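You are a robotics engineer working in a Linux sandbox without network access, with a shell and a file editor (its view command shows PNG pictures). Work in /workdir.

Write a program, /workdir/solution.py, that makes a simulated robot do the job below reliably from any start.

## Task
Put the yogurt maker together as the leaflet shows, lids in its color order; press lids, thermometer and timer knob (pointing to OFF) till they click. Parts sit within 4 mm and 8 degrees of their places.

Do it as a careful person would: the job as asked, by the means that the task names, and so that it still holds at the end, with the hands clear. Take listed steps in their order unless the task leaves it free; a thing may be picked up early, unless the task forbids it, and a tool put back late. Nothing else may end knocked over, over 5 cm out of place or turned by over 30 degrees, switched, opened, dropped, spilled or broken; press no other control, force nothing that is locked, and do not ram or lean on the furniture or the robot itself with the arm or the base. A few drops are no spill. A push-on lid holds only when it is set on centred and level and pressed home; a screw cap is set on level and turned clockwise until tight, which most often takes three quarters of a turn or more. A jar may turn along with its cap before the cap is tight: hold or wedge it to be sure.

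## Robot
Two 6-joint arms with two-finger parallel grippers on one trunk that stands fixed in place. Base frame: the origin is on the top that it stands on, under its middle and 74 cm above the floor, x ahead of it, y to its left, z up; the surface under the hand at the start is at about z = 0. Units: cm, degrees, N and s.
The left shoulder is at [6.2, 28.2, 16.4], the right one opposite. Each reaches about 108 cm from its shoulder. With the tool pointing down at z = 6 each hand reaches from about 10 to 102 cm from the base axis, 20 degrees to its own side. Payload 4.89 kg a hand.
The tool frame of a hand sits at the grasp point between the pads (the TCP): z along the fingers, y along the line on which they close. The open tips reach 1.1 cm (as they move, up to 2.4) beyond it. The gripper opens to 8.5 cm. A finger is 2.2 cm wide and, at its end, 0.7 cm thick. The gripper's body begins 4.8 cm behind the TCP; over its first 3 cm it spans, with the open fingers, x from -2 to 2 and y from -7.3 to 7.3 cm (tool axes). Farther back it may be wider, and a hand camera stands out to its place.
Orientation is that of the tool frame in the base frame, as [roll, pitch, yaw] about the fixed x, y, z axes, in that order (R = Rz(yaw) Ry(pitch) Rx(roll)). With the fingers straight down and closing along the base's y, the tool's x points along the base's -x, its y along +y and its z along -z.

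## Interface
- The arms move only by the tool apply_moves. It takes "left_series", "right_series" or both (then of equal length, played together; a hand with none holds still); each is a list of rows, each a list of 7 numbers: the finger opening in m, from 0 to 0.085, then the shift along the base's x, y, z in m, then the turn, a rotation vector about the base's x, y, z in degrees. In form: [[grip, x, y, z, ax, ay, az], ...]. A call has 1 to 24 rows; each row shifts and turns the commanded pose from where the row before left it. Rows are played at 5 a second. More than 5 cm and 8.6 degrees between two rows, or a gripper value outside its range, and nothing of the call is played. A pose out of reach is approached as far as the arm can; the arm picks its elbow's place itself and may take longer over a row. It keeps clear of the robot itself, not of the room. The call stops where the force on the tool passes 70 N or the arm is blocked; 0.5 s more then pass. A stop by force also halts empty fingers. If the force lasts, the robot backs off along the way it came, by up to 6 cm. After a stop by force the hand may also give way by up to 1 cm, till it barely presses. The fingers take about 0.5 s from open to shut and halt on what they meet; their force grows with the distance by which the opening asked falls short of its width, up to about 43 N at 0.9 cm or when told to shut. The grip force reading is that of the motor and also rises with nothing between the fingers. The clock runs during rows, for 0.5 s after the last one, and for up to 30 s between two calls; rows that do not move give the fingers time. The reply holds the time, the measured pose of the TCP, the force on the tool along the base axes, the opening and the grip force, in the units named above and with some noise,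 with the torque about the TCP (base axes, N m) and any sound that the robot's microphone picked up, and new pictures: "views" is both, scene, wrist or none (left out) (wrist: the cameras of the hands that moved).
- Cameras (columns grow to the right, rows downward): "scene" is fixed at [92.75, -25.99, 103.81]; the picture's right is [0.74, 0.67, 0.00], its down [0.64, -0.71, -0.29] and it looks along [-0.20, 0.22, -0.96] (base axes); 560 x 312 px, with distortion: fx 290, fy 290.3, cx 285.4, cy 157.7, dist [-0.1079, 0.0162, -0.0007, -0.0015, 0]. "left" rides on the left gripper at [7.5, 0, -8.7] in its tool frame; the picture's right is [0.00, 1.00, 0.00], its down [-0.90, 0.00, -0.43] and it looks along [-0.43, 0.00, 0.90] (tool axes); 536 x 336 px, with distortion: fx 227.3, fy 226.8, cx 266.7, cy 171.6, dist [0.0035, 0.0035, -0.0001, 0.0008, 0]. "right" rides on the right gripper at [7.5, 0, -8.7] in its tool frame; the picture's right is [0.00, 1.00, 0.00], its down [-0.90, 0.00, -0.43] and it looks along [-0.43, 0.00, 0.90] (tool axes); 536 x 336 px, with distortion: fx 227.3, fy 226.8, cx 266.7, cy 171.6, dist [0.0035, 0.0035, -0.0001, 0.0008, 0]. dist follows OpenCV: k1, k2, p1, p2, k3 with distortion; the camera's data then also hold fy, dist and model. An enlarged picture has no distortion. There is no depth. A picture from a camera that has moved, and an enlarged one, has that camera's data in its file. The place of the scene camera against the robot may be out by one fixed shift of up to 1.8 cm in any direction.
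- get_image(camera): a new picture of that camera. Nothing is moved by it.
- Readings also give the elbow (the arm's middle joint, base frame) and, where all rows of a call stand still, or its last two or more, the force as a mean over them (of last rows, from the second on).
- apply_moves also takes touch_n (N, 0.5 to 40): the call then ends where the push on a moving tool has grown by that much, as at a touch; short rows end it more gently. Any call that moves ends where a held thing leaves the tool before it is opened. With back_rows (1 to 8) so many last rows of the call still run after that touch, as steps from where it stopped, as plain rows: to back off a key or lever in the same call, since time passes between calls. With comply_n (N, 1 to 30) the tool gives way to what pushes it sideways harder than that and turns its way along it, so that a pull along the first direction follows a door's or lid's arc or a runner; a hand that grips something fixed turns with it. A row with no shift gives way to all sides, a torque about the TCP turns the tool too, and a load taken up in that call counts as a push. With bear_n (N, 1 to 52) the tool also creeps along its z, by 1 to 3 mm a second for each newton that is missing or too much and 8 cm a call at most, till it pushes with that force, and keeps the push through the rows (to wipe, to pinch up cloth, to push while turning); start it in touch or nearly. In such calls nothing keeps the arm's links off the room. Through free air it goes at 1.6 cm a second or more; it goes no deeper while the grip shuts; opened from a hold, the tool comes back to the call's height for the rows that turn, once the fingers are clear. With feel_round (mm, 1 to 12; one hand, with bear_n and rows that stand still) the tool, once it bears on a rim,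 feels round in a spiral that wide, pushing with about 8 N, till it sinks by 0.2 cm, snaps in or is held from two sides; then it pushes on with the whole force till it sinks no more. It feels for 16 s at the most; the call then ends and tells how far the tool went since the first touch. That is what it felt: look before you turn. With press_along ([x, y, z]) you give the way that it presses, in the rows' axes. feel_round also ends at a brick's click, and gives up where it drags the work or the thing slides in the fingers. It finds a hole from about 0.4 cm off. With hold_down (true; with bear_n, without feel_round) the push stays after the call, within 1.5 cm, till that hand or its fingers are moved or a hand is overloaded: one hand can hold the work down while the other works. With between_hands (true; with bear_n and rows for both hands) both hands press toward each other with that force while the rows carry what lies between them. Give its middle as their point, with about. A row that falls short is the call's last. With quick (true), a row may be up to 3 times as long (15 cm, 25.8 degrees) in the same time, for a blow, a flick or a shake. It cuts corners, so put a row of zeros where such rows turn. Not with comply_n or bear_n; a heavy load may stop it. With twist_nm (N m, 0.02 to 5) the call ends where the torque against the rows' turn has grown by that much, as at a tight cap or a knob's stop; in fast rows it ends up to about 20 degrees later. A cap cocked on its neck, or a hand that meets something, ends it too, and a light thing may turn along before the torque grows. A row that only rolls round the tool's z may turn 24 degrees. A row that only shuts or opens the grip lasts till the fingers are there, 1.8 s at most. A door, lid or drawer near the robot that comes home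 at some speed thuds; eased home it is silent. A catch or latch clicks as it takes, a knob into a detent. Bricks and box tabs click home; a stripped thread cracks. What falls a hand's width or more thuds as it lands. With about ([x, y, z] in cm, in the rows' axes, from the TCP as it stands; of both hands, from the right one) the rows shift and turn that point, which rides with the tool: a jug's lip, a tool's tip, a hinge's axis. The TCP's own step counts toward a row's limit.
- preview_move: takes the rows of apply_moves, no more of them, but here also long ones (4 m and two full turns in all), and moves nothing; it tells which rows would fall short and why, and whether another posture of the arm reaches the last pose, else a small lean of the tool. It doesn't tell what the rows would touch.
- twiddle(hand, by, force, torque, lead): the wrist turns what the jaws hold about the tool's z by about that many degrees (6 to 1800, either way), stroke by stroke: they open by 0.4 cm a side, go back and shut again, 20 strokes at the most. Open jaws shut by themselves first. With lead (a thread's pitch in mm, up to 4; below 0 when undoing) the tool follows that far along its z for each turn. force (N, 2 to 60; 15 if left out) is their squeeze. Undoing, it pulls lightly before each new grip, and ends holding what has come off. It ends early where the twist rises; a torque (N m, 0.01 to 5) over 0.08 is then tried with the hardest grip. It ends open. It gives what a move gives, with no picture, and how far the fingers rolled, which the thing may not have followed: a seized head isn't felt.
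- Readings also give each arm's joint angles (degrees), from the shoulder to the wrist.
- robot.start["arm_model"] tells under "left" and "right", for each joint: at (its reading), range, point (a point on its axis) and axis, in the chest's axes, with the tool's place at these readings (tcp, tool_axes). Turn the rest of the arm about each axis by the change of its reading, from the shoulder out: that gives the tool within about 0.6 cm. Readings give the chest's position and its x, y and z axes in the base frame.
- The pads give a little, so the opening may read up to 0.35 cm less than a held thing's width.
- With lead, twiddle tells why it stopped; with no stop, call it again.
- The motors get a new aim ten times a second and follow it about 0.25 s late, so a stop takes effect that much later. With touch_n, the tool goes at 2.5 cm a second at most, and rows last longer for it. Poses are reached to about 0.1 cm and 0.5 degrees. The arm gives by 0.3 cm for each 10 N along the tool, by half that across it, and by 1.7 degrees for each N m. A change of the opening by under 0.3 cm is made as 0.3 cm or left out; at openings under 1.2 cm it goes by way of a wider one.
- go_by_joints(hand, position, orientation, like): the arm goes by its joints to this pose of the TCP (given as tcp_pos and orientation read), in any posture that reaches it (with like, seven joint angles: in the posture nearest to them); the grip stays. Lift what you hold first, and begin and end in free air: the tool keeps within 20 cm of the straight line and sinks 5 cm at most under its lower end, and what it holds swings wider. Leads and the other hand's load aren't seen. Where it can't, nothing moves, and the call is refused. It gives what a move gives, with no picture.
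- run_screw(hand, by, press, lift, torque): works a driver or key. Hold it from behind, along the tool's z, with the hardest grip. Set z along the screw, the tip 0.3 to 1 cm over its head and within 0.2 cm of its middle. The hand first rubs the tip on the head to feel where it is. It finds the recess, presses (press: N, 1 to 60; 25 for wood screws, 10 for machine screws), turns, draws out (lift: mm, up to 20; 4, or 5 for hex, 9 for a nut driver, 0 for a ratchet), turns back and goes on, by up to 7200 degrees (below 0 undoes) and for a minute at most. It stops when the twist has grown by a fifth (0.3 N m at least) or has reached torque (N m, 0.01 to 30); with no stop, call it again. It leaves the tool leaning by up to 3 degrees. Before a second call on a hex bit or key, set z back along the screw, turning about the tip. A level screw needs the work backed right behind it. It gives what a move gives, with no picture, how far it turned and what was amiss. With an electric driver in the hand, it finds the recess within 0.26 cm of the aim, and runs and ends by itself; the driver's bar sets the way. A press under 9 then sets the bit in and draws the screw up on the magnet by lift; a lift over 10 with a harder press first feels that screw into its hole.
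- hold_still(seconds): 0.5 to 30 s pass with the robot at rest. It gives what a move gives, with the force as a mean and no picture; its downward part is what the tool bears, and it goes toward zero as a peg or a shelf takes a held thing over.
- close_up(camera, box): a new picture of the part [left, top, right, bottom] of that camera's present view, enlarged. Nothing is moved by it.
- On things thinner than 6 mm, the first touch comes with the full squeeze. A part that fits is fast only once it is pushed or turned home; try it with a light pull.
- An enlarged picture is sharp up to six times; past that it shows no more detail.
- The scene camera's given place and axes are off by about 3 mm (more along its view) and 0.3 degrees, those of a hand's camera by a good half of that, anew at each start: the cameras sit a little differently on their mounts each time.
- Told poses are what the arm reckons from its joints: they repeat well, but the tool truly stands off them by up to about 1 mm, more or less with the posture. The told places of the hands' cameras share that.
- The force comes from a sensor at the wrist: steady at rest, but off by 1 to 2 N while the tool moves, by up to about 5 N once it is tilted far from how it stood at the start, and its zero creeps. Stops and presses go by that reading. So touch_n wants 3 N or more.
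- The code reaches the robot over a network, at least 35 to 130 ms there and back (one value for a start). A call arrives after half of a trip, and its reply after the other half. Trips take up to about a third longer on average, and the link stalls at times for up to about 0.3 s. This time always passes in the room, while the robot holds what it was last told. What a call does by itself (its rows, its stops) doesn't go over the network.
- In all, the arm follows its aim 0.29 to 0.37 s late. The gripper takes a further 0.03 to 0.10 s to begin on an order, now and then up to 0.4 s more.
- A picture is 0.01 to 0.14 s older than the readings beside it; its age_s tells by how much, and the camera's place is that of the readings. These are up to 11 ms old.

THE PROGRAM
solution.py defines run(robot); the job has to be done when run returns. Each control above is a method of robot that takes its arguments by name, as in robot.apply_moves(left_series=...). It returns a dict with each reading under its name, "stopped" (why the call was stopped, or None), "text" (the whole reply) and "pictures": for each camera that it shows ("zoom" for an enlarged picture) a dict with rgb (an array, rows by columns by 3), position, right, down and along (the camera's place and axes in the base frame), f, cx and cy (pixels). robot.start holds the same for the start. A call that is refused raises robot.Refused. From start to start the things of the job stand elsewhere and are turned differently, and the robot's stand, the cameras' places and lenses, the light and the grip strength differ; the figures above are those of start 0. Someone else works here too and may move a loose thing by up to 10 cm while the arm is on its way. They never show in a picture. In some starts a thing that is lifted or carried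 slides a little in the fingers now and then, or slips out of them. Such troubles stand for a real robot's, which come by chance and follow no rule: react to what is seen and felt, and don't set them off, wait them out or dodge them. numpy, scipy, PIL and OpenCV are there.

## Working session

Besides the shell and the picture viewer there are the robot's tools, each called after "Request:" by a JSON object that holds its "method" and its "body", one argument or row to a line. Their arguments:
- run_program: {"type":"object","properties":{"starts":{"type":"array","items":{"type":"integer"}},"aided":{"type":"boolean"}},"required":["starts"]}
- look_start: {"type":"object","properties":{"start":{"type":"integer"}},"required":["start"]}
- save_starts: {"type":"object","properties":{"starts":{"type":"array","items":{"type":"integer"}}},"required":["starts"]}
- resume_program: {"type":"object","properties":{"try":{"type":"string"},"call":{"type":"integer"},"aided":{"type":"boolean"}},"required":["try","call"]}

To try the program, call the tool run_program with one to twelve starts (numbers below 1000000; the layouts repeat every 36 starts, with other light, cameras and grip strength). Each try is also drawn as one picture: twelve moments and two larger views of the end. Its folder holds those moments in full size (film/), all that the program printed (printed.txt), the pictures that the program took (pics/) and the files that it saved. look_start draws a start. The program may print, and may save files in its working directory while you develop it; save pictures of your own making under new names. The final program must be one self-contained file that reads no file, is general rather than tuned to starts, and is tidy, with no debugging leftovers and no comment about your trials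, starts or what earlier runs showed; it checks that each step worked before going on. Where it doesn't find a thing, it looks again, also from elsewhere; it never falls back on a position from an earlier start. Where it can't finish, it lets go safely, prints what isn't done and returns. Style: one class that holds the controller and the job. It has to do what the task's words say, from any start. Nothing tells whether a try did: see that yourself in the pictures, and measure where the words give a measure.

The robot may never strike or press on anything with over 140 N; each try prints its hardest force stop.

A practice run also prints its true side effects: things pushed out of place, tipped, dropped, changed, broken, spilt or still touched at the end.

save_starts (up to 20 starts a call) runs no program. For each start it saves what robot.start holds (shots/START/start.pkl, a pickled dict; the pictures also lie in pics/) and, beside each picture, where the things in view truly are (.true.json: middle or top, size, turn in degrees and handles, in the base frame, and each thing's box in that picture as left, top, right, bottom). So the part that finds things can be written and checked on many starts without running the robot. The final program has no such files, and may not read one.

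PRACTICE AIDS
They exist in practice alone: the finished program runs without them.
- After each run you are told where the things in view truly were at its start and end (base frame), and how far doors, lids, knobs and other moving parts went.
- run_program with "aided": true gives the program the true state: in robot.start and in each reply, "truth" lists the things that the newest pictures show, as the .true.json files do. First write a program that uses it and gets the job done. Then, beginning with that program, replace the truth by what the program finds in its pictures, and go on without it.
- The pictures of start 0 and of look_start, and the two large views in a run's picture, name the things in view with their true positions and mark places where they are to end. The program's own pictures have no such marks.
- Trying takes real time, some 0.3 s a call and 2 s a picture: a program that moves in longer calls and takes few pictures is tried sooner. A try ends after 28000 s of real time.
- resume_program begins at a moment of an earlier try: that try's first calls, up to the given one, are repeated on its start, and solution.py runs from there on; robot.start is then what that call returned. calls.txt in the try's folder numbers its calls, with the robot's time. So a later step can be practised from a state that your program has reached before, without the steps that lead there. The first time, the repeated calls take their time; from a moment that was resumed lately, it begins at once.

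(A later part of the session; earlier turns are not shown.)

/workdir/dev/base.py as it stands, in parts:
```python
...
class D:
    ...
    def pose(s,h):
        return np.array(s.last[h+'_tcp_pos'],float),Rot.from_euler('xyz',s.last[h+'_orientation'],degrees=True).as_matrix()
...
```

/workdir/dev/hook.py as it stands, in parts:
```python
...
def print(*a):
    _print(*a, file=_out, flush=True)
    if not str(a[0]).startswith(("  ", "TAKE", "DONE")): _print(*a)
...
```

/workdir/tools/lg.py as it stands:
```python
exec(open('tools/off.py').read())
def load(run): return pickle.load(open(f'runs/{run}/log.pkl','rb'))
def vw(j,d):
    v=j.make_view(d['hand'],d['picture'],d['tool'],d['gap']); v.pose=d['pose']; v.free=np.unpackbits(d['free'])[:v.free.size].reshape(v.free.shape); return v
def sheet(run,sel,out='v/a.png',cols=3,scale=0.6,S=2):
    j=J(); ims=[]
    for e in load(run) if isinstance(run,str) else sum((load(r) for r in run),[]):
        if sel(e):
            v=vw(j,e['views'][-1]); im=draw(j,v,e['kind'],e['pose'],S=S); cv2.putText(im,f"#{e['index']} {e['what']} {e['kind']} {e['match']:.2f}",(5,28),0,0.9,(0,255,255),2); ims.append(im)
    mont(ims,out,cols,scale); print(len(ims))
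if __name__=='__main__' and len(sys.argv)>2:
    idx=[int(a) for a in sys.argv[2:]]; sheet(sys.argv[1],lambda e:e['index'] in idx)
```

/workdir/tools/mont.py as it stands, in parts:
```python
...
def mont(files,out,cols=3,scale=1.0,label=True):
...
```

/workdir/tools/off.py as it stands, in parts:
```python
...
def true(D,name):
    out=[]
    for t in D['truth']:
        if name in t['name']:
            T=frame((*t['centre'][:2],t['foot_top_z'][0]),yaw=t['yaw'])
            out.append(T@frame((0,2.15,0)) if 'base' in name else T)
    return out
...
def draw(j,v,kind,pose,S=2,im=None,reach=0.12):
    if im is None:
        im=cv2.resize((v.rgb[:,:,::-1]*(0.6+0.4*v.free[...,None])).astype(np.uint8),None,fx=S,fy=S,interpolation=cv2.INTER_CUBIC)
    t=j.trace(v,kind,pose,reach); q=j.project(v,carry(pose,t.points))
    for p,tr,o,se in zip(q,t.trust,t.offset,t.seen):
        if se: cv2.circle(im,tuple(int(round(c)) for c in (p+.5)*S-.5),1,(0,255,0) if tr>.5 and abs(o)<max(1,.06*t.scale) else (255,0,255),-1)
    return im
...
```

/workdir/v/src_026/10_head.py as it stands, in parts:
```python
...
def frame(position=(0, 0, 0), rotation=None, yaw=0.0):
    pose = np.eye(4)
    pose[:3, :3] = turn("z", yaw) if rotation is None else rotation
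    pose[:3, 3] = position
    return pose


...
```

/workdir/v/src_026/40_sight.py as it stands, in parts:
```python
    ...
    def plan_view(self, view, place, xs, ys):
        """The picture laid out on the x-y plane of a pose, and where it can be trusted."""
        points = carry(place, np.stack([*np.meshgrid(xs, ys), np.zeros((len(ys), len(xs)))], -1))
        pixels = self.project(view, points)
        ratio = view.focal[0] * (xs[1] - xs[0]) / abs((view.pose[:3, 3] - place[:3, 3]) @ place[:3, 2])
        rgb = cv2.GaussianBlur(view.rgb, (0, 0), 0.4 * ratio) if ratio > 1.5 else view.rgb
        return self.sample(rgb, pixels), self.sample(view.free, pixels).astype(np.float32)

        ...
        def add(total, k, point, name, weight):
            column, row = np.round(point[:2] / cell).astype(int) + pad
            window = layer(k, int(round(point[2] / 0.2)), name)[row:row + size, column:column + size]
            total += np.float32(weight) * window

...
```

View /workdir/v/a.png

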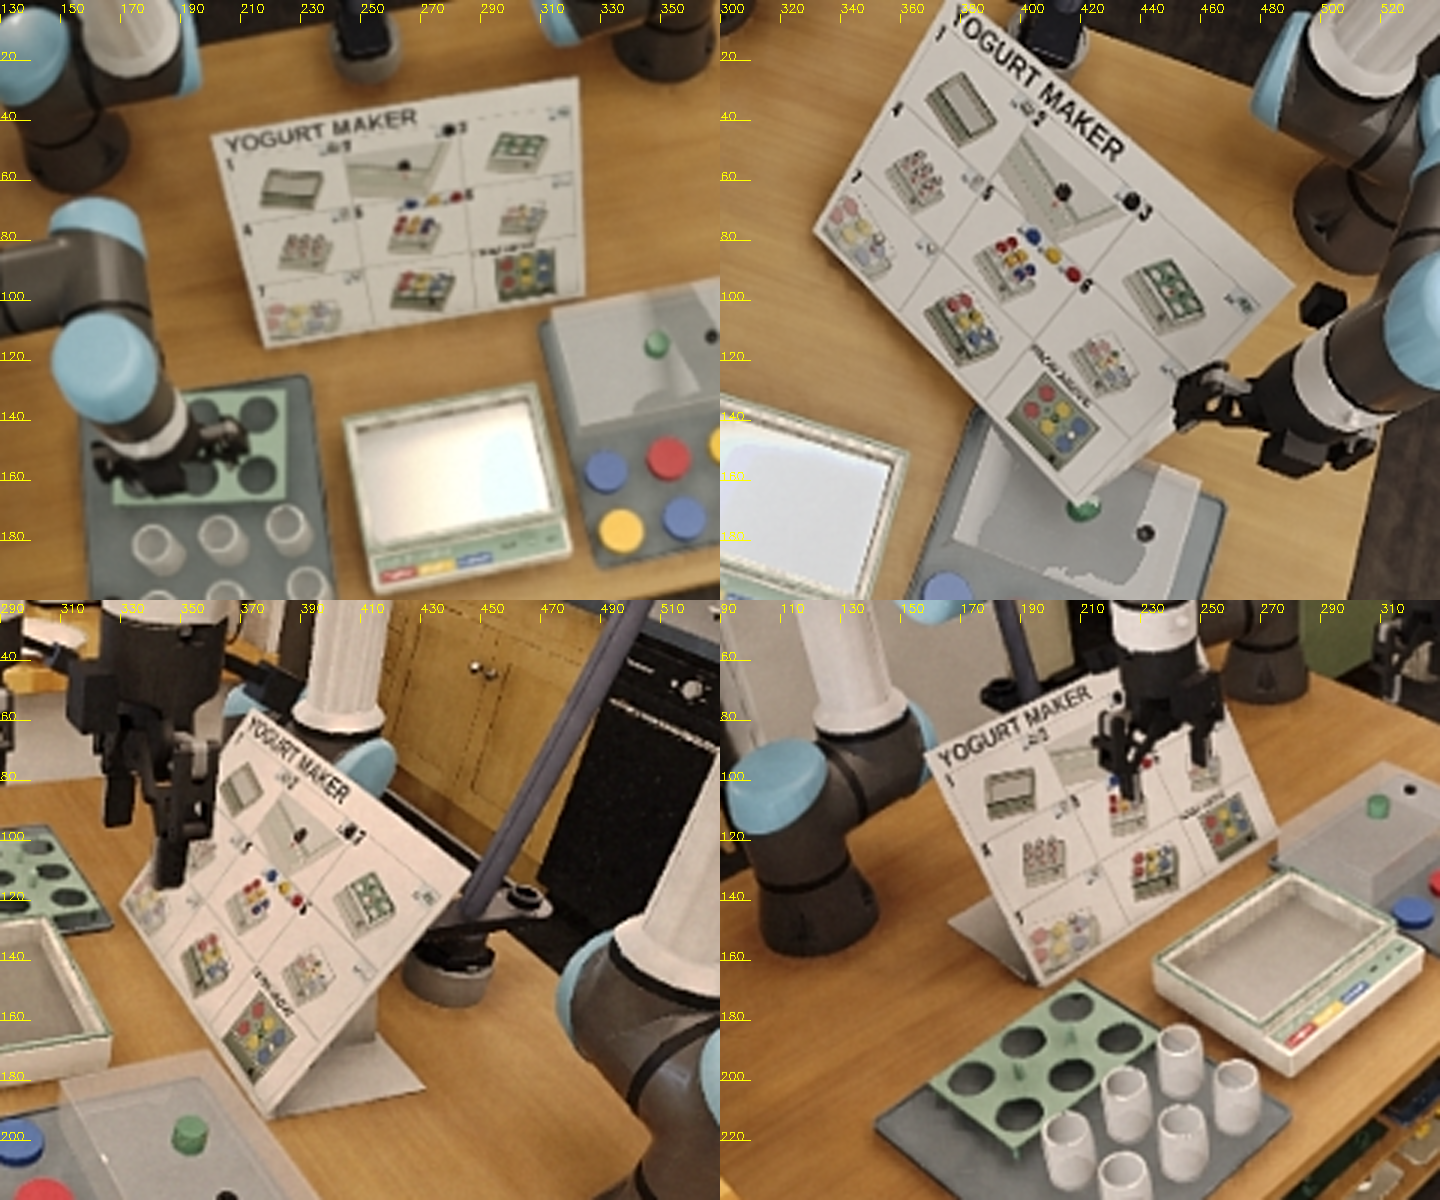

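```bash
cd /workdir && cat > tools/leaf2.py <<'E'
import cv2,glob,json,pickle,numpy as np
from scipy.optimize import least_squares
from scipy.spatial.transform import Rotation as R
np.set_printoptions(precision=1,suppress=True,linewidth=200)
def cam(s):
    p=pickle.load(open(f'shots/{s}/start.pkl','rb'))['pictures']['scene']
    K=np.array([[p['f'],0,p['cx']],[0,p.get('fy',p['f']),p['cy']],[0,0,1]]); A=np.stack([p['right'],p['down'],p['along']],1)
    return np.asarray(p['rgb']),K,np.array(p['dist'],float),A,np.array(p['position'])
def und(px,K,d): return cv2.undistortPoints(np.float64(px).reshape(-1,1,2),K,d)[:,0]
def proj(P,A,o): l=(P-o)@A; return l[:,:2]/l[:,2:]
im,K,d,A,o=cam(32)
C=np.array([[130+212/3,134/3],[130+577/3,77/3],[130+586/3,295/3],[130+265/3,348/3]])-.33
def board(x,W,H): return np.array([[0,-W/2,H],[0,W/2,H],[0,W/2,0],[0,-W/2,0]])@R.from_euler('yxz',x[3:6],degrees=True).as_matrix().T+x[:3]
r=least_squares(lambda x:(proj(board(np.array([x[0],x[1],.3,x[2],0,x[3]]),x[4],x[5]),A,o)-und(C,K,d)).ravel()*290,[35,0,-30,0,42,30]); print(r.x,r.fun)
W,H=r.x[4:]
sift=cv2.SIFT_create(contrastThreshold=0.01)
def feats(im): 
    k,de=sift.detectAndCompute(cv2.resize(cv2.cvtColor(im.astype(np.uint8),cv2.COLOR_RGB2GRAY),None,fx=3,fy=3,interpolation=cv2.INTER_CUBIC),None); return np.array([a.pt for a in k])/3-.33,de
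p0,d0=feats(im); Hm=cv2.getPerspectiveTransform(np.float32(und(C,K,d)),np.float32([[-W/2,H],[W/2,H],[W/2,0],[-W/2,0]]))
uv=cv2.perspectiveTransform(und(p0,K,d)[None],Hm)[0]; keep=(abs(uv[:,0])<W/2)&(uv[:,1]>0)&(uv[:,1]<H); uv,d0=uv[keep],d0[keep]
out={}
for s in list(range(18))+[54]+list(range(19,36)):
    im,K,d,A,o=cam(s); p,de=feats(im)
    M=[a for a,b in cv2.BFMatcher().knnMatch(d0,de,k=2) if a.distance<.85*b.distance]
    U=uv[[a.queryIdx for a in M]]; Q=und(p[[a.trainIdx for a in M]],K,d)
    h,inl=cv2.findHomography(U,Q*290,cv2.RANSAC,1.5); inl=inl.ravel()>0
    if inl.sum()<10: print(s,'-'); continue
    P=np.c_[0*U[inl,0],U[inl]]; odd=s in(12,54)
    f=lambda x:np.r_[(proj(P@R.from_euler('yxz',x[3:6],degrees=True).as_matrix().T+x[:3],A,o)-Q[inl]).ravel()*290,(x[2]-.3)*(.1 if odd else 9),(x[3]-r.x[2])*(.1 if odd else 9),x[4]*(.1 if odd else 9)]
    q=least_squares(f,[35,0,0,-30,0,0],loss='soft_l1'); out[s]=board(q.x,W,H)
    print(s,inl.sum(),q.x,'top',out[s][:2].ravel())
pickle.dump(out,open('v/leaflets.pkl','wb'))
E
python3 tools/leaf2.py
```

```text
[ 43.6  -0.4 -32.5  -1.4  42.   29.5] [ 0. -0.  0.  0. -0. -0. -0.  0.]
0 110 [ 42.6  -1.4   0.6 -32.5  -0.   -0.1] top [ 26.7 -22.4  25.5  26.8  19.6  25.5]
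1 143 [ 33.  -11.7   0.4 -32.5  -0.   -0.1] top [ 17.1 -32.7  25.3  17.1   9.4  25.3]
2 120 [ 39.3  -6.3   0.3 -32.5  -0.   -0.1] top [ 23.4 -27.3  25.2  23.5  14.8  25.2]
3 66 [ 27.   -8.1   0.4 -32.5   0.   -2.8] top [ 10.1 -28.3  25.3  12.2  13.7  25.3]
4 101 [ 32.9 -15.9   0.3 -32.5   0.   -1.8] top [ 16.4 -36.4  25.2  17.7   5.6  25.2]
5 214 [ 39.1   3.1   0.3 -32.5   0.    0.5] top [ 23.4 -18.1  25.2  23.1  23.9  25.3]
6 166 [ 32.2   1.6   0.4 -32.6  -0.    1. ] top [ 16.7 -19.7  25.2  15.9  22.4  25.2]
7 68 [ 25.6  -6.    0.7 -32.5  -0.   -0.5] top [  9.5 -26.9  25.6   9.9  15.2  25.6]
8 94 [ 27.1  -2.2   0.3 -32.5  -0.   -0.3] top [ 11.2 -23.1  25.2  11.4  18.9  25.2]
9 195 [ 32.2   4.1   0.6 -32.5   0.   -0.2] top [ 16.2 -16.9  25.5  16.4  25.2  25.6]
10 141 [ 42.6  -0.5   1.1 -32.6  -0.   -2. ] top [ 26.  -21.   26.   27.5  21.   26. ]
11 100 [ 35.2  -5.9   0.4 -32.5   0.    1.1] top [ 19.7 -27.2  25.3  18.9  14.8  25.3]
12 72 [ 44.8   0.5   6.9 -36.4  11.2 -33.7] top [ 16.3 -10.8  26.1  39.1  23.5  34.3]
13 59 [ 37.1 -10.1   0.4 -32.5  -0.   -0.8] top [ 20.9 -30.9  25.3  21.5  11.2  25.2]
14 168 [ 36.4   4.2   0.6 -32.5   0.   -0.1] top [ 20.5 -16.8  25.5  20.6  25.3  25.5]
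15 162 [ 27.6   3.8   0.5 -32.5   0.1  -0.4] top [ 11.5 -17.2  25.4  11.8  24.8  25.4]
16 54 [ 25.8  -5.8   0.3 -32.5   0.   -1.1] top [  9.5 -26.5  25.2  10.3  15.6  25.2]
17 95 [ 29.    8.2   0.3 -32.5  -0.   -0.5] top [ 12.9 -12.6  25.2  13.3  29.4  25.2]
54 72 [ 46.7  -2.    7.  -46.7  -3.3  30.4] top [ 38.2 -30.   28.5  17.    6.2  26.1]
19 150 [ 32.7   6.5   1.1 -32.5   0.1  -0.9] top [ 16.5 -14.3  26.   17.2  27.7  26. ]
20 190 [ 42.3  -2.4   0.3 -32.5   0.   -2.1] top [ 25.7 -22.9  25.2  27.2  19.1  25.2]
21 16 [ 32.1  -7.5   0.3 -32.5  -0.    1.2] top [ 16.6 -28.8  25.2  15.8  13.2  25.2]
22 62 [ 26.2 -11.7   0.3 -32.5   0.   -0.1] top [ 10.3 -32.7  25.2  10.3   9.4  25.2]
23 176 [ 39.2  -1.9   0.6 -32.5   0.   -0.7] top [ 23.1 -22.7  25.4  23.6  19.3  25.5]
24 154 [ 26.7   4.9   0.3 -32.5  -0.   -0.5] top [ 10.7 -16.   25.2  11.   26.1  25.2]
25 44 [ 34.    0.6   0.3 -32.5  -0.    1. ] top [ 18.5 -20.6  25.2  17.8  21.4  25.2]
26 110 [ 34.8  -6.3   0.3 -32.5  -0.   -0.3] top [ 18.8 -27.2  25.2  19.   14.8  25.2]
27 47 [ 41.6  -0.9   0.3 -32.5  -0.   -1.3] top [ 25.2 -21.5  25.2  26.2  20.5  25.2]
28 129 [ 34.7   0.7   0.4 -32.5  -0.    1.3] top [ 19.3 -20.7  25.3  18.3  21.4  25.3]
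29 114 [ 42.4  -0.2   0.9 -32.5  -0.   -2.2] top [ 25.7 -20.6  25.8  27.3  21.5  25.8]
30 44 [ 31.9   4.3   0.3 -32.5  -0.   -0.1] top [ 16.  -16.7  25.2  16.   25.3  25.2]
31 110 [ 43.7   2.7   0.8 -32.5  -0.    2.5] top [ 28.7 -19.   25.7  26.9  23.   25.7]
32 556 [ 43.6  -0.4   0.3 -32.5   0.   -1.4] top [ 27.2 -21.   25.2  28.2  21.   25.2]
33 92 [ 38.   -5.8   0.3 -32.5  -0.   -1.1] top [ 21.7 -26.5  25.2  22.5  15.6  25.2]
34 110 [ 33.7   7.1   0.3 -32.5   0.   -3.1] top [ 16.7 -13.   25.2  19.   29.   25.2]
35 115 [ 42.6   0.3   0.4 -32.5  -0.   -0.4] top [ 26.5 -20.6  25.3  26.8  21.5  25.3]
```

```bash
cd /workdir && cat > tools/armclear.py <<'E'
import pickle,json,glob,numpy as np
np.set_printoptions(precision=1,suppress=True,linewidth=200)
L=pickle.load(open('v/leaflets.pkl','rb'))
def truth(s):
    T={}
    for f in glob.glob(f'shots/{s}/pics/*.true.json'):
        j=json.load(open(f)); j=j if isinstance(j,list) else j.get('things',j)
        for t in j: T[t['name'],tuple(np.round(t['centre']))]=t
    return list(T.values())
def caps(side,p,lean=0):
    b=np.array([6.0,42*side,16.4]); d=p[:2]-b[:2]; r=np.hypot(*d); a=np.arctan2(d[1],d[0])+side*np.arcsin(13.3/r)
    e=np.array([np.cos(a),np.sin(a),0]); n=side*np.array([np.sin(a),-np.cos(a),0]); Z=np.array([0,0,1.])
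    l=np.radians(lean); rad=np.sqrt(r*r-13.3**2)-24.2*np.sin(l)-10*np.cos(l); h=p[2]+24.2*np.cos(l)-10*np.sin(l)-16.4; D=np.hypot(rad,h)
    el=np.arctan2(h,rad)+np.arccos(min(1,(42.5**2+D*D-39.2**2)/(2*42.5*D))); E=b+42.5*(np.cos(el)*e+np.sin(el)*Z); Wr=b+rad*e+h*Z
    return {'sh':(b+8*n,b+15.5*n,6.0),'up':(b+13.8*n,E+13.8*n,5.0),'el':(E+15.5*n,E,6.0),'fo':(E+.7*n,Wr+.7*n,4.0)},D
def clear(B,side,p,lean=0):
    u,v=np.meshgrid(np.linspace(0,1,43),np.linspace(0,1,30)); P=B[3]+u.reshape(-1,1)*(B[2]-B[3])+v.reshape(-1,1)*(B[0]-B[3]); out={}
    C,D=caps(side,np.array(p,float),lean)
    for k,(a,b,r) in C.items():
        t=np.clip((P-a)@(b-a)/((b-a)@(b-a)),0,1); out[k]=np.linalg.norm(P-a-t[:,None]*(b-a),axis=1).min()-r
    k=min(out,key=out.get); return out[k],k,D
if __name__=='__main__':
  for s,B in L.items():
    T=truth(s); b=[t for t in T if 'maker base' in t['name']][0]; a=np.radians(b['yaw']); Rm=np.array([[np.cos(a),-np.sin(a)],[np.sin(a),np.cos(a)]]); c=np.array(b['centre'][:2])+Rm@[0,2.15]
    H=[c+Rm@(x,y) for x in(-7.2,0,7.2) for y in(-3.9,3.9)]
    G={'knob':[(-1,(*(c+Rm@(7.45,-10.8)),6.8))],'jars':[(-1,(*h,8.1)) for h in H],'lids':[(1,(*h,10.3)) for h in H],
       'Rpick':[(-1,(*t['centre'][:2],4)) for t in T if t['name'] in('yogurt jar','jar rack')],'Lpick':[(1,(*t['centre'][:2],3)) for t in T if 'lid' in t['name'] or 'therm' in t['name'] or 'cover' in t['name']],
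       'parkR':[(-1,(48,-42,36))],'parkL':[(1,(48,42,36))]}
    print(s,c,' '.join('%s %.1f%s'%(g,*min(clear(B,*q) for q in Q)[:2]) for g,Q in G.items() if min(clear(B,*q) for q in Q)[0]<3), 'Dmax %.1f'%max(clear(B,*q)[2] for g in('knob','jars','lids') for q in G[g]))
E
python3 tools/armclear.py
```

```text
0 [59.9 -0.7]  Dmax 71.4
1 [ 49.7 -10.5] Rpick -2.0up Dmax 67.6
2 [55.4 -5.6]  Dmax 67.5
3 [47.5 -7. ] knob -0.1up jars 0.6up Rpick -4.7up parkR -3.4up Dmax 63.6
4 [ 48.6 -10.9] Rpick -2.8up parkR 3.0up Dmax 67.0
5 [56.4  4.8]  Dmax 72.2
6 [47.6 -6.9] Lpick 2.4up Dmax 63.6
7 [48.2 -6.1] knob -1.1up jars -0.0up Rpick -3.7up parkR -3.2up Dmax 63.4
8 [47.3 -1.5] knob 1.4up Rpick 0.3up parkR 0.5sh Dmax 61.4
9 [55.2  3.8] knob 2.8up Lpick 0.1up Dmax 70.4
10 [58.8  3.3]  Dmax 72.9
11 [55.  -6.5] Rpick 0.6up Dmax 68.0
12 [ 63.8 -12. ] lids -1.8el Dmax 78.1
13 [ 56.9 -11. ] Rpick 0.0up Dmax 72.6
14 [58.4  4.5] knob 2.8up Lpick 2.2up Dmax 73.4
15 [50.1  3.6] lids 2.9up Lpick -1.2up parkL -0.2up Dmax 62.1
16 [46.5 -0.2] knob -0.3up jars 1.1up Rpick -3.2up parkR -3.0up Dmax 61.7
17 [52.1 11. ] lids 1.7up Lpick -4.6up parkL -0.3up Dmax 68.6
54 [62.6 -1.4]  Dmax 73.2
19 [51.9  4. ] Lpick -1.8up Dmax 68.3
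20 [64.1 -1.8]  Dmax 74.1
21 [53.9 -6.6] Rpick -1.5up parkR 3.0up Dmax 67.3
22 [ 50.4 -11.8] knob -1.1up jars -0.7up Rpick -4.9up parkR -3.2up Dmax 69.0
23 [58.8 -0.5]  Dmax 70.6
24 [48.8 -4.4] lids 1.7up Lpick -2.5up parkL -1.7up Dmax 62.4
25 [51.4  3.7]  Dmax 67.7
26 [53.2 -5.4] Rpick 0.6up Dmax 66.2
27 [63.2 -1.5]  Dmax 73.5
28 [56.9  6.3]  Dmax 68.9
29 [65.5 -0.1]  Dmax 72.2
30 [50.7  5. ] Lpick -0.1up parkL 3.0up Dmax 68.1
31 [63.7  4.2] knob 2.8up Dmax 77.3
32 [63.9 -0.6]  Dmax 74.7
33 [62.2 -0.2] Rpick 3.0up Dmax 69.7
34 [53.6  9.6] Lpick -0.8up Dmax 73.2
35 [62.3  1. ]  Dmax 69.5
```

```bash
cd /workdir && python3 - <<'E'
import sys; sys.path.insert(0,'tools')
from armclear import *
for p in [(68,-19,10.3),(68,-19,16),(70.7,-21.2,16),(66.5,-17.9,16),(68,-12,10.3),(60,-19.4,10.3),(63.7,-12,13.5),(63.7,-12,21)]:
    print(p,[ '%.1f%s D%.1f'%clear(L[12],1,p,l) for l in (0,5,10)])
E
grep -n "out of reach" -B6 runs/021_start0/log.txt | cut -c1-150 | head -24; grep -n "not on its seat" -B14 -A3 runs/026_start13/log.txt | cut -c1-170
```

```text
(68, -19, 10.3) ['-1.8el D78.1', '1.1el D75.8', '3.3el D73.7']
(68, -19, 16) ['-1.8el D79.6', '2.0el D77.3', '4.7el D75.1']
(70.7, -21.2, 16) ['-5.8el D82.9', '-4.7el D80.7', '-0.6el D78.5']
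(66.5, -17.9, 16) ['1.7el D77.8', '4.7el D75.6', '6.2fo D73.3']
(68, -12, 10.3) ['4.0fo D73.4', '4.7fo D71.2', '4.8fo D69.0']
(60, -19.4, 10.3) ['5.2fo D73.0', '5.7fo D70.7', '5.8fo D68.5']
(63.7, -12, 13.5) ['6.8fo D71.2', '7.0fo D68.9', '6.7fo D66.7']
(63.7, -12, 21) ['9.3fo D73.8', '9.9fo D71.5', '10.0fo D69.2']
179-  load [ 0.03 -0.02  0.  ] [ 0.  0. -0.] gap 5.28
180-  c257 sink left 0.14 F [0.1, -0.2, 1.2] T [0.01, 0.03, 0.01]
181-  #81 c260 put red at [63.79 -7.83  8.23] yaw 90.4 tilt 0.0 m0.98 s1.00 err [-0.01  0.07 -0.05] yaw 4.4 truetilt 0
182-  c265 feel in press left 0.77 F [0.3, -0.4, 1.0]
183-  HEARD 429.4 ['heard: snap']
184-  c273 press peak 24.2 dz -0.23 snapped True
185:Trying again: a pose is out of reach
--
201-  load [ 0.01 -0.02  0.  ] [ 0. -0.  0.] gap 5.24
202-  c303 sink left 0.14 F [0.3, 0.1, 0.8] T [-0.03, 0.02, 0.01]
203-  #89 c306 put red at [55.97 -7.87  8.22] yaw 90.4 tilt 0.0 m0.98 s1.00 err [-0.03  0.03 -0.06] yaw -41.6 truetilt 0
204-  c314 feel in press left 0.77 F [0.4, 0.3, 1.1]
205-  HEARD 493.5 ['heard: snap']
206-  c321 press peak 22.0 dz -0.20 snapped True
207:Trying again: a pose is out of reach
--
241-  load [-0.01 -0.04  0.  ] [-0. -0.  0.] gap 5.28
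242-  c382 sink left 0.12 F [-0.3, 0.4, 0.9] T [-0.07, -0.08, 0.01]
243-  #104 c385 put yellow at [55.96 -0.72  8.23] yaw 90.7 tilt 0.0 m1.00 s1.00 err [ 0.06 -0.02 -0.05] yaw 4.7 truetilt 0
244-  c388 feel in press left 0.78 F [-0.3, 0.0, 1.2]
245-  HEARD 594.1 ['heard: snap']
246-  c395 press peak 22.2 dz -0.19 snapped True
247:Trying again: a pose is out of reach
--
243-  #94 c337 take yellow at [70.99  7.34  0.94] yaw 0.0 tilt 0.0 m0.63 s1.00 err [-0.21 -0.06  0.46] yaw 66.0 truetilt 0
244-  #95 c345 take yellow at [70.95  7.39  0.94] yaw 0.0 tilt 0.0 m0.66 s0.72 err [-0.25 -0.01  0.46] yaw 66.0 truetilt 0
245-  gap 5.28 held [ 0.02 -0.01  2.29]
246-  #96 c348 check_load yellow at [ 64.43 -11.25  13.1 ] yaw -0.1 tilt 0.1 m0.51 s0.72 err [-0.17 -0.05  0.42] yaw 65.9 truetilt 0
247-  #96 c348 check_load yellow at [ 64.56 -11.22  12.82] yaw -0.1 tilt 0.1 m0.83 s0.79 err [-0.04 -0.02  0.14] yaw 65.9 truetilt 0
248-  #96 c348 check_load yellow at [ 64.59 -11.22  12.79] yaw -0.1 tilt 0.4 m0.85 s0.79 err [-0.02 -0.02  0.11] yaw 65.9 truetilt 0
249-SLID yellow c348 [-0.18 -0.01  0.28] [0. 0. 0.] gap 5.28
250-  #97 c349 find_seat jar at [ 60.81 -11.19   2.2 ] yaw 89.7 tilt 0.0 m0.92 s1.00 err [ 0.01  0.01 -0.  ] yaw -43.3 truetilt 0
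251-  #98 c352 check_load yellow at [ 60.84 -11.17   9.85] yaw -0.1 tilt 0.0 m0.69 s0.79 err [-0.06 -0.07  0.17] yaw 65.9 truetilt 0
252-  #98 c352 check_load yellow at [ 60.91 -11.17   9.67] yaw -0.1 tilt 0.0 m0.89 s0.81 err [ 0.01 -0.07 -0.01] yaw 65.9 truetilt 0
253-  #98 c352 check_load yellow at [ 60.9  -11.17   9.68] yaw -0.1 tilt 0.3 m0.89 s0.81 err [ 0.01 -0.07  0.  ] yaw 65.9 truetilt 0
254-SLID yellow c352 [-0.03  0.    0.17] [ 0. -0.  0.] gap 5.28
255-  c354 sink left 0.11 F [-0.4, -0.5, 1.0] T [0.05, -0.07, 0.03]
256-  #99 c357 put yellow at [ 60.8  -10.78   8.2 ] yaw 89.7 tilt 0.0 m0.95 s1.00 err [ 0.    0.02 -0.08] yaw 155.7 truetilt 0
257:Trying again: the yellow is not on its seat
258-  #100 c361 search-sight yellow at [ 60.68 -10.78   8.2 ] yaw 0.0 tilt 0.0 m0.90 s0.00 err [-0.12  0.02 -0.08] yaw 66.0 truetilt 0
259-  #100 c361 sight yellow at [ 60.83 -10.76   8.2 ] yaw 0.0 tilt 0.0 m0.89 s1.00 err [ 0.03  0.04 -0.08] yaw 66.0 truetilt 0
260-  #100 c361 sight yellow at [ 60.83 -10.76   8.21] yaw 0.0 tilt 0.0 m0.88 s1.00 err [ 0.03  0.04 -0.07] yaw 66.0 truetilt 0
```

```bash
cd /workdir && grep -n "#9[23] " runs/026_start13/log.txt | cut -c1-170; python3 - <<'E'
import sys; sys.argv=['x']
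exec(open('tools/lg.py').read())
sheet('026_start13',lambda e:e['index'] in (93,94) and not e['what'].startswith('search'),cols=3,scale=0.5)
E
```

```text
234:  #92 c320 put red at [ 53.01 -18.28   8.23] yaw 89.7 tilt 0.0 m0.98 s1.00 err [ 0.01  0.02 -0.05] yaw 63.7 truetilt 0
239:  #93 c334 search-sight yellow at [71.03  7.44  0.5 ] yaw 0.0 tilt 0.0 m0.99 s0.00 err [-0.17  0.04  0.02] yaw 66.0 truetilt 0
240:  #93 c334 sight yellow at [71.2   7.41  0.5 ] yaw 0.0 tilt 0.0 m0.74 s1.00 err [-0.    0.01  0.02] yaw 66.0 truetilt 0
241:  #93 c334 sight yellow at [71.08  7.36  0.94] yaw 0.0 tilt 0.0 m0.93 s1.00 err [-0.12 -0.04  0.46] yaw 66.0 truetilt 0
3
```

View /workdir/v/a.png

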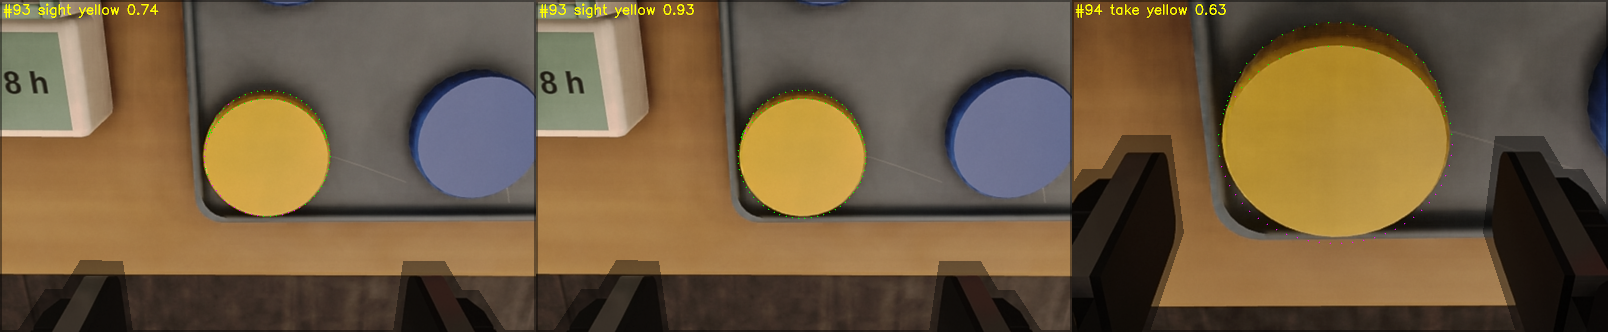

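```bash
cd /workdir && python3 - <<'E'
import sys; sys.argv=['x']
exec(open('tools/lg.py').read())
j=J(); E=load('026_start13')
sv=[e for e in E if e['what']=='search-survey' and e['kind']=='red'][0]
V=[vw(j,d) for d in sv['views']]+[vw(j,[e for e in E if e['index']==k][0]['views'][0]) for k in (93,94)]
rows=[]
for z in (0,0.5,0.8,1.1,1.4):
    r=[]
    for v in V:
        xs=np.arange(67,70,0.02); ys=np.arange(2.5,6,0.02)
        im,_=j.plan_view(v,frame((0,0,z)),xs,ys); r.append(im[:,:100])
    rows.append(np.hstack(r+[255+0*r[0][:,:8]]))
cv2.imwrite('v/a.png',np.vstack([np.hstack(rows[:3]),np.hstack(rows[3:]+[0*rows[0]])])[:,:,::-1].astype(np.uint8))
print([v.pose[:3,3] for v in V])
E
```

```text
[array([54.89, 25.31, 40.83]), array([54.93, 10.55, 40.86]), array([63.81,  7.39, 23.2 ]), array([63.69,  7.42, 14.21])]
```

View /workdir/v/a.png

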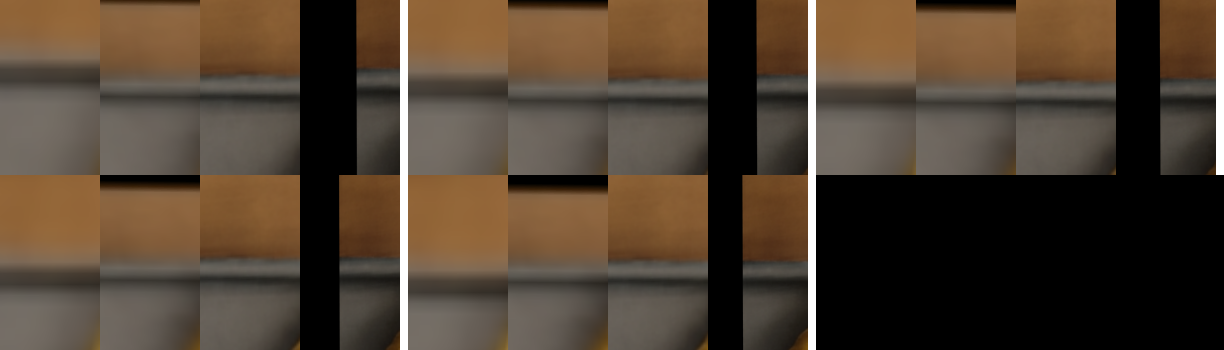

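```bash
cd /workdir && python3 - <<'E'
import sys,collections; sys.argv=['x']
exec(open('tools/lg.py').read())
S=collections.defaultdict(list); U=collections.defaultdict(list)
for r in sorted(glob.glob('runs/02[126]_*')):
    seen=set()
    for e in load(r[5:]):
        if e['what']=='sight' and e['index'] not in seen: seen.add(e['index']); S[e['kind']].append(e['match'])
        if e['what']=='search-survey' and '026' in r: U[e['kind']].append(e['match'])
for k,v in S.items(): print('sight',k,len(v),np.sort(v)[:14],np.median(v).round(2))
for k,v in U.items(): print('survey',k,len(v),np.sort(v)[:10],np.median(v).round(2))
E
grep -n "NOT SIGHTED knob" -B7 -A8 runs/026_start7/log.txt | cut -c1-150
```

```text
sight knob 24 [0.46 0.69 0.91 0.92 0.93 0.93 0.94 0.95 0.95 0.96 0.97 0.97 0.97 0.98] 0.97
sight rack 21 [0.94 0.94 0.94 0.95 0.95 0.95 0.95 0.95 0.95 0.95 0.96 0.96 0.96 0.97] 0.96
sight jar 141 [0.13 0.16 0.17 0.18 0.21 0.21 0.22 0.28 0.78 0.8  0.81 0.81 0.82 0.82] 0.9
sight thermometer 94 [0.14 0.15 0.15 0.15 0.15 0.15 0.16 0.16 0.17 0.17 0.18 0.18 0.2  0.2 ] 0.54
sight red 46 [0.9  0.9  0.9  0.9  0.91 0.91 0.91 0.92 0.93 0.94 0.94 0.95 0.95 0.95] 0.96
sight yellow 45 [0.74 0.76 0.76 0.79 0.79 0.8  0.84 0.84 0.84 0.87 0.87 0.88 0.88 0.88] 0.91
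sight blue 44 [0.02 0.85 0.86 0.89 0.93 0.94 0.95 0.95 0.95 0.95 0.95 0.95 0.96 0.96] 0.97
sight cover 19 [0.81 0.86 0.87 0.87 0.87 0.88 0.89 0.9  0.9  0.9  0.9  0.94 0.95 0.95] 0.9
survey knob 11 [0.53 0.56 0.63 0.78 0.79 0.81 0.81 0.82 0.82 0.83] 0.81
survey rack 11 [0.84 0.96 0.96 0.97 0.97 0.97 0.97 0.98 0.98 0.98] 0.97
survey jar 85 [0.84 0.85 0.85 0.86 0.87 0.87 0.87 0.87 0.87 0.87] 0.93
survey cover 10 [0.85 0.95 0.95 0.95 0.96 0.96 0.96 0.96 0.97 0.97] 0.96
survey red 20 [0.97 0.97 0.97 0.97 0.97 0.97 0.97 0.97 0.97 0.97] 0.97
survey yellow 20 [0.92 0.96 0.96 0.96 0.97 0.97 0.98 0.98 0.98 0.98] 0.98
survey blue 20 [0.84 0.88 0.91 0.91 0.94 0.94 0.95 0.95 0.95 0.95] 0.95
survey thermometer 50 [0.31 0.33 0.34 0.34 0.36 0.37 0.38 0.38 0.4  0.41] 0.5
survey holder 10 [0.45 0.48 0.48 0.49 0.49 0.49 0.5  0.51 0.53 0.82] 0.49
12-  #10 c25 search-survey jar at [ 60.45 -28.1    0.5 ] yaw 0.0 tilt 0.0 m0.88 s0.00 err [0.05 0.1  0.  ] yaw -87.0 truetilt 0
13-  #10 c25 search-survey jar at [ 52.58 -27.72   0.5 ] yaw 0.0 tilt 0.0 m0.87 s0.00 err [ 0.08 -0.02  0.  ] yaw -87.0 truetilt 0
14-  #10 c25 search-survey jar at [ 59.95 -35.97   0.5 ] yaw 0.0 tilt 0.0 m0.87 s0.00 err [0.05 0.03 0.  ] yaw -87.0 truetilt 0
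15-  #10 c25 search-survey jar at [ 52.08 -35.6    0.5 ] yaw 0.0 tilt 0.0 m0.86 s0.00 err [-0.02  0.    0.  ] yaw -87.0 truetilt 0
16-  #11 c27 search-sight knob at [ 31.33 -25.47   0.5 ] yaw -108.0 tilt 0.0 m0.72 s0.00 
17-  #11 c27 sight knob at [ 31.07 -25.82   0.5 ] yaw -95.2 tilt 0.0 m0.46 s1.00 
18-  #11 c27 sight knob at [ 32.06 -24.89  -2.05] yaw -93.2 tilt 0.0 m0.48 s1.00 
19:NOT SIGHTED knob c27
20-  #13 c32 search-survey knob at [ 56.58 -50.22   0.5 ] yaw -24.0 tilt 0.0 m0.63 s0.00 
21-  #13 c32 search-survey rack at [ 39.7 -35.1   0.5] yaw 87.0 tilt 0.0 m0.84 s0.00 err [ 0.1 -0.1 -0. ] yaw 0.0 truetilt 0
22-  #13 c32 search-survey jar at [ 59.95 -36.1    0.5 ] yaw 0.0 tilt 0.0 m0.93 s0.00 err [ 0.05 -0.1   0.  ] yaw -87.0 truetilt 0
23-  #13 c32 search-survey jar at [ 59.58 -43.97   0.5 ] yaw 0.0 tilt 0.0 m0.93 s0.00 err [ 0.08 -0.07  0.  ] yaw -87.0 truetilt 0
24-  #13 c32 search-survey jar at [ 52.08 -35.6    0.5 ] yaw 0.0 tilt 0.0 m0.93 s0.00 err [-0.02  0.    0.  ] yaw -87.0 truetilt 0
25-  #13 c32 search-survey jar at [ 51.58 -43.47   0.5 ] yaw 0.0 tilt 0.0 m0.92 s0.00 err [-0.02  0.03  0.  ] yaw -87.0 truetilt 0
26-  #13 c32 search-survey jar at [ 52.45 -27.72   0.5 ] yaw 0.0 tilt 0.0 m0.87 s0.00 err [-0.05 -0.02  0.  ] yaw -87.0 truetilt 0
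27-  #13 c32 search-survey jar at [ 60.33 -28.1    0.5 ] yaw 0.0 tilt 0.0 m0.85 s0.00 err [-0.07  0.1   0.  ] yaw -87.0 truetilt 0
```

```bash
cd /workdir && grep -h "sight knob" runs/02[126]_*/log.txt | grep " m0.[67]" | cut -c1-120; python3 - <<'E'
import sys,collections; sys.argv=['x']
exec(open('tools/lg.py').read())
j=J(); E=load('026_start7'); ims=[]
e=[e for e in E if e['what']=='search-survey' and e['kind']=='knob'][0]; print(e['pose'][:3,3],e['match'])
for d in e['views']: ims.append(draw(j,vw(j,d),'knob',e['pose']))
e=[e for e in E if e['what']=='sight' and e['kind']=='knob'][0]; ims.append(draw(j,vw(j,e['views'][0]),'knob',e['pose']))
mont(ims,'v/a.png',3,0.55)
E
```

```text
  #12 c28 search-sight knob at [ 66.15 -49.56   0.5 ] yaw -12.0 tilt 0.0 m0.77 s0.00 
  #12 c28 search-sight knob at [ 58.24 -48.59   0.5 ] yaw 0.0 tilt 0.0 m0.79 s0.00 
  #12 c28 sight knob at [ 58.17 -48.33   0.5 ] yaw 12.6 tilt 0.0 m0.69 s1.00 
  #11 c26 search-sight knob at [ 60.89 -52.48   0.5 ] yaw -12.0 tilt 0.0 m0.78 s0.00 
  #11 c26 search-sight knob at [ 72.48 -54.3    0.5 ] yaw -12.0 tilt 0.0 m0.79 s0.00 
  #11 c26 search-sight knob at [ 59.3  -32.56   0.5 ] yaw -12.0 tilt 0.0 m0.78 s0.00 
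  #11 c26 search-sight knob at [ 66.16 -49.56   0.5 ] yaw -12.0 tilt 0.0 m0.76 s0.00 
  #19 c46 search-sight knob at [ 70.9  -45.06   0.5 ] yaw -12.0 tilt 0.0 m0.79 s0.00 
  #11 c27 search-sight knob at [ 66.86 -48.     0.5 ] yaw -12.0 tilt 0.0 m0.79 s0.00 
  #11 c27 search-sight knob at [ 59.18 -32.54   0.5 ] yaw -12.0 tilt 0.0 m0.78 s0.00 
  #11 c27 search-sight knob at [ 62.38 -53.03   0.5 ] yaw -24.0 tilt 0.0 m0.78 s0.00 
  #11 c27 search-sight knob at [ 68.67 -39.3    0.5 ] yaw -12.0 tilt 0.0 m0.76 s0.00 
  #11 c27 search-sight knob at [ 31.33 -25.47   0.5 ] yaw -108.0 tilt 0.0 m0.72 s0.00 
  #14 c34 search-sight knob at [ 56.58 -50.6    0.5 ] yaw -12.0 tilt 0.0 m0.76 s0.00 
  #11 c27 search-sight knob at [ 56.46 -44.34   0.5 ] yaw -12.0 tilt 0.0 m0.79 s0.00 
[ 31.08 -25.47   0.5 ] 0.5250767469406128
```

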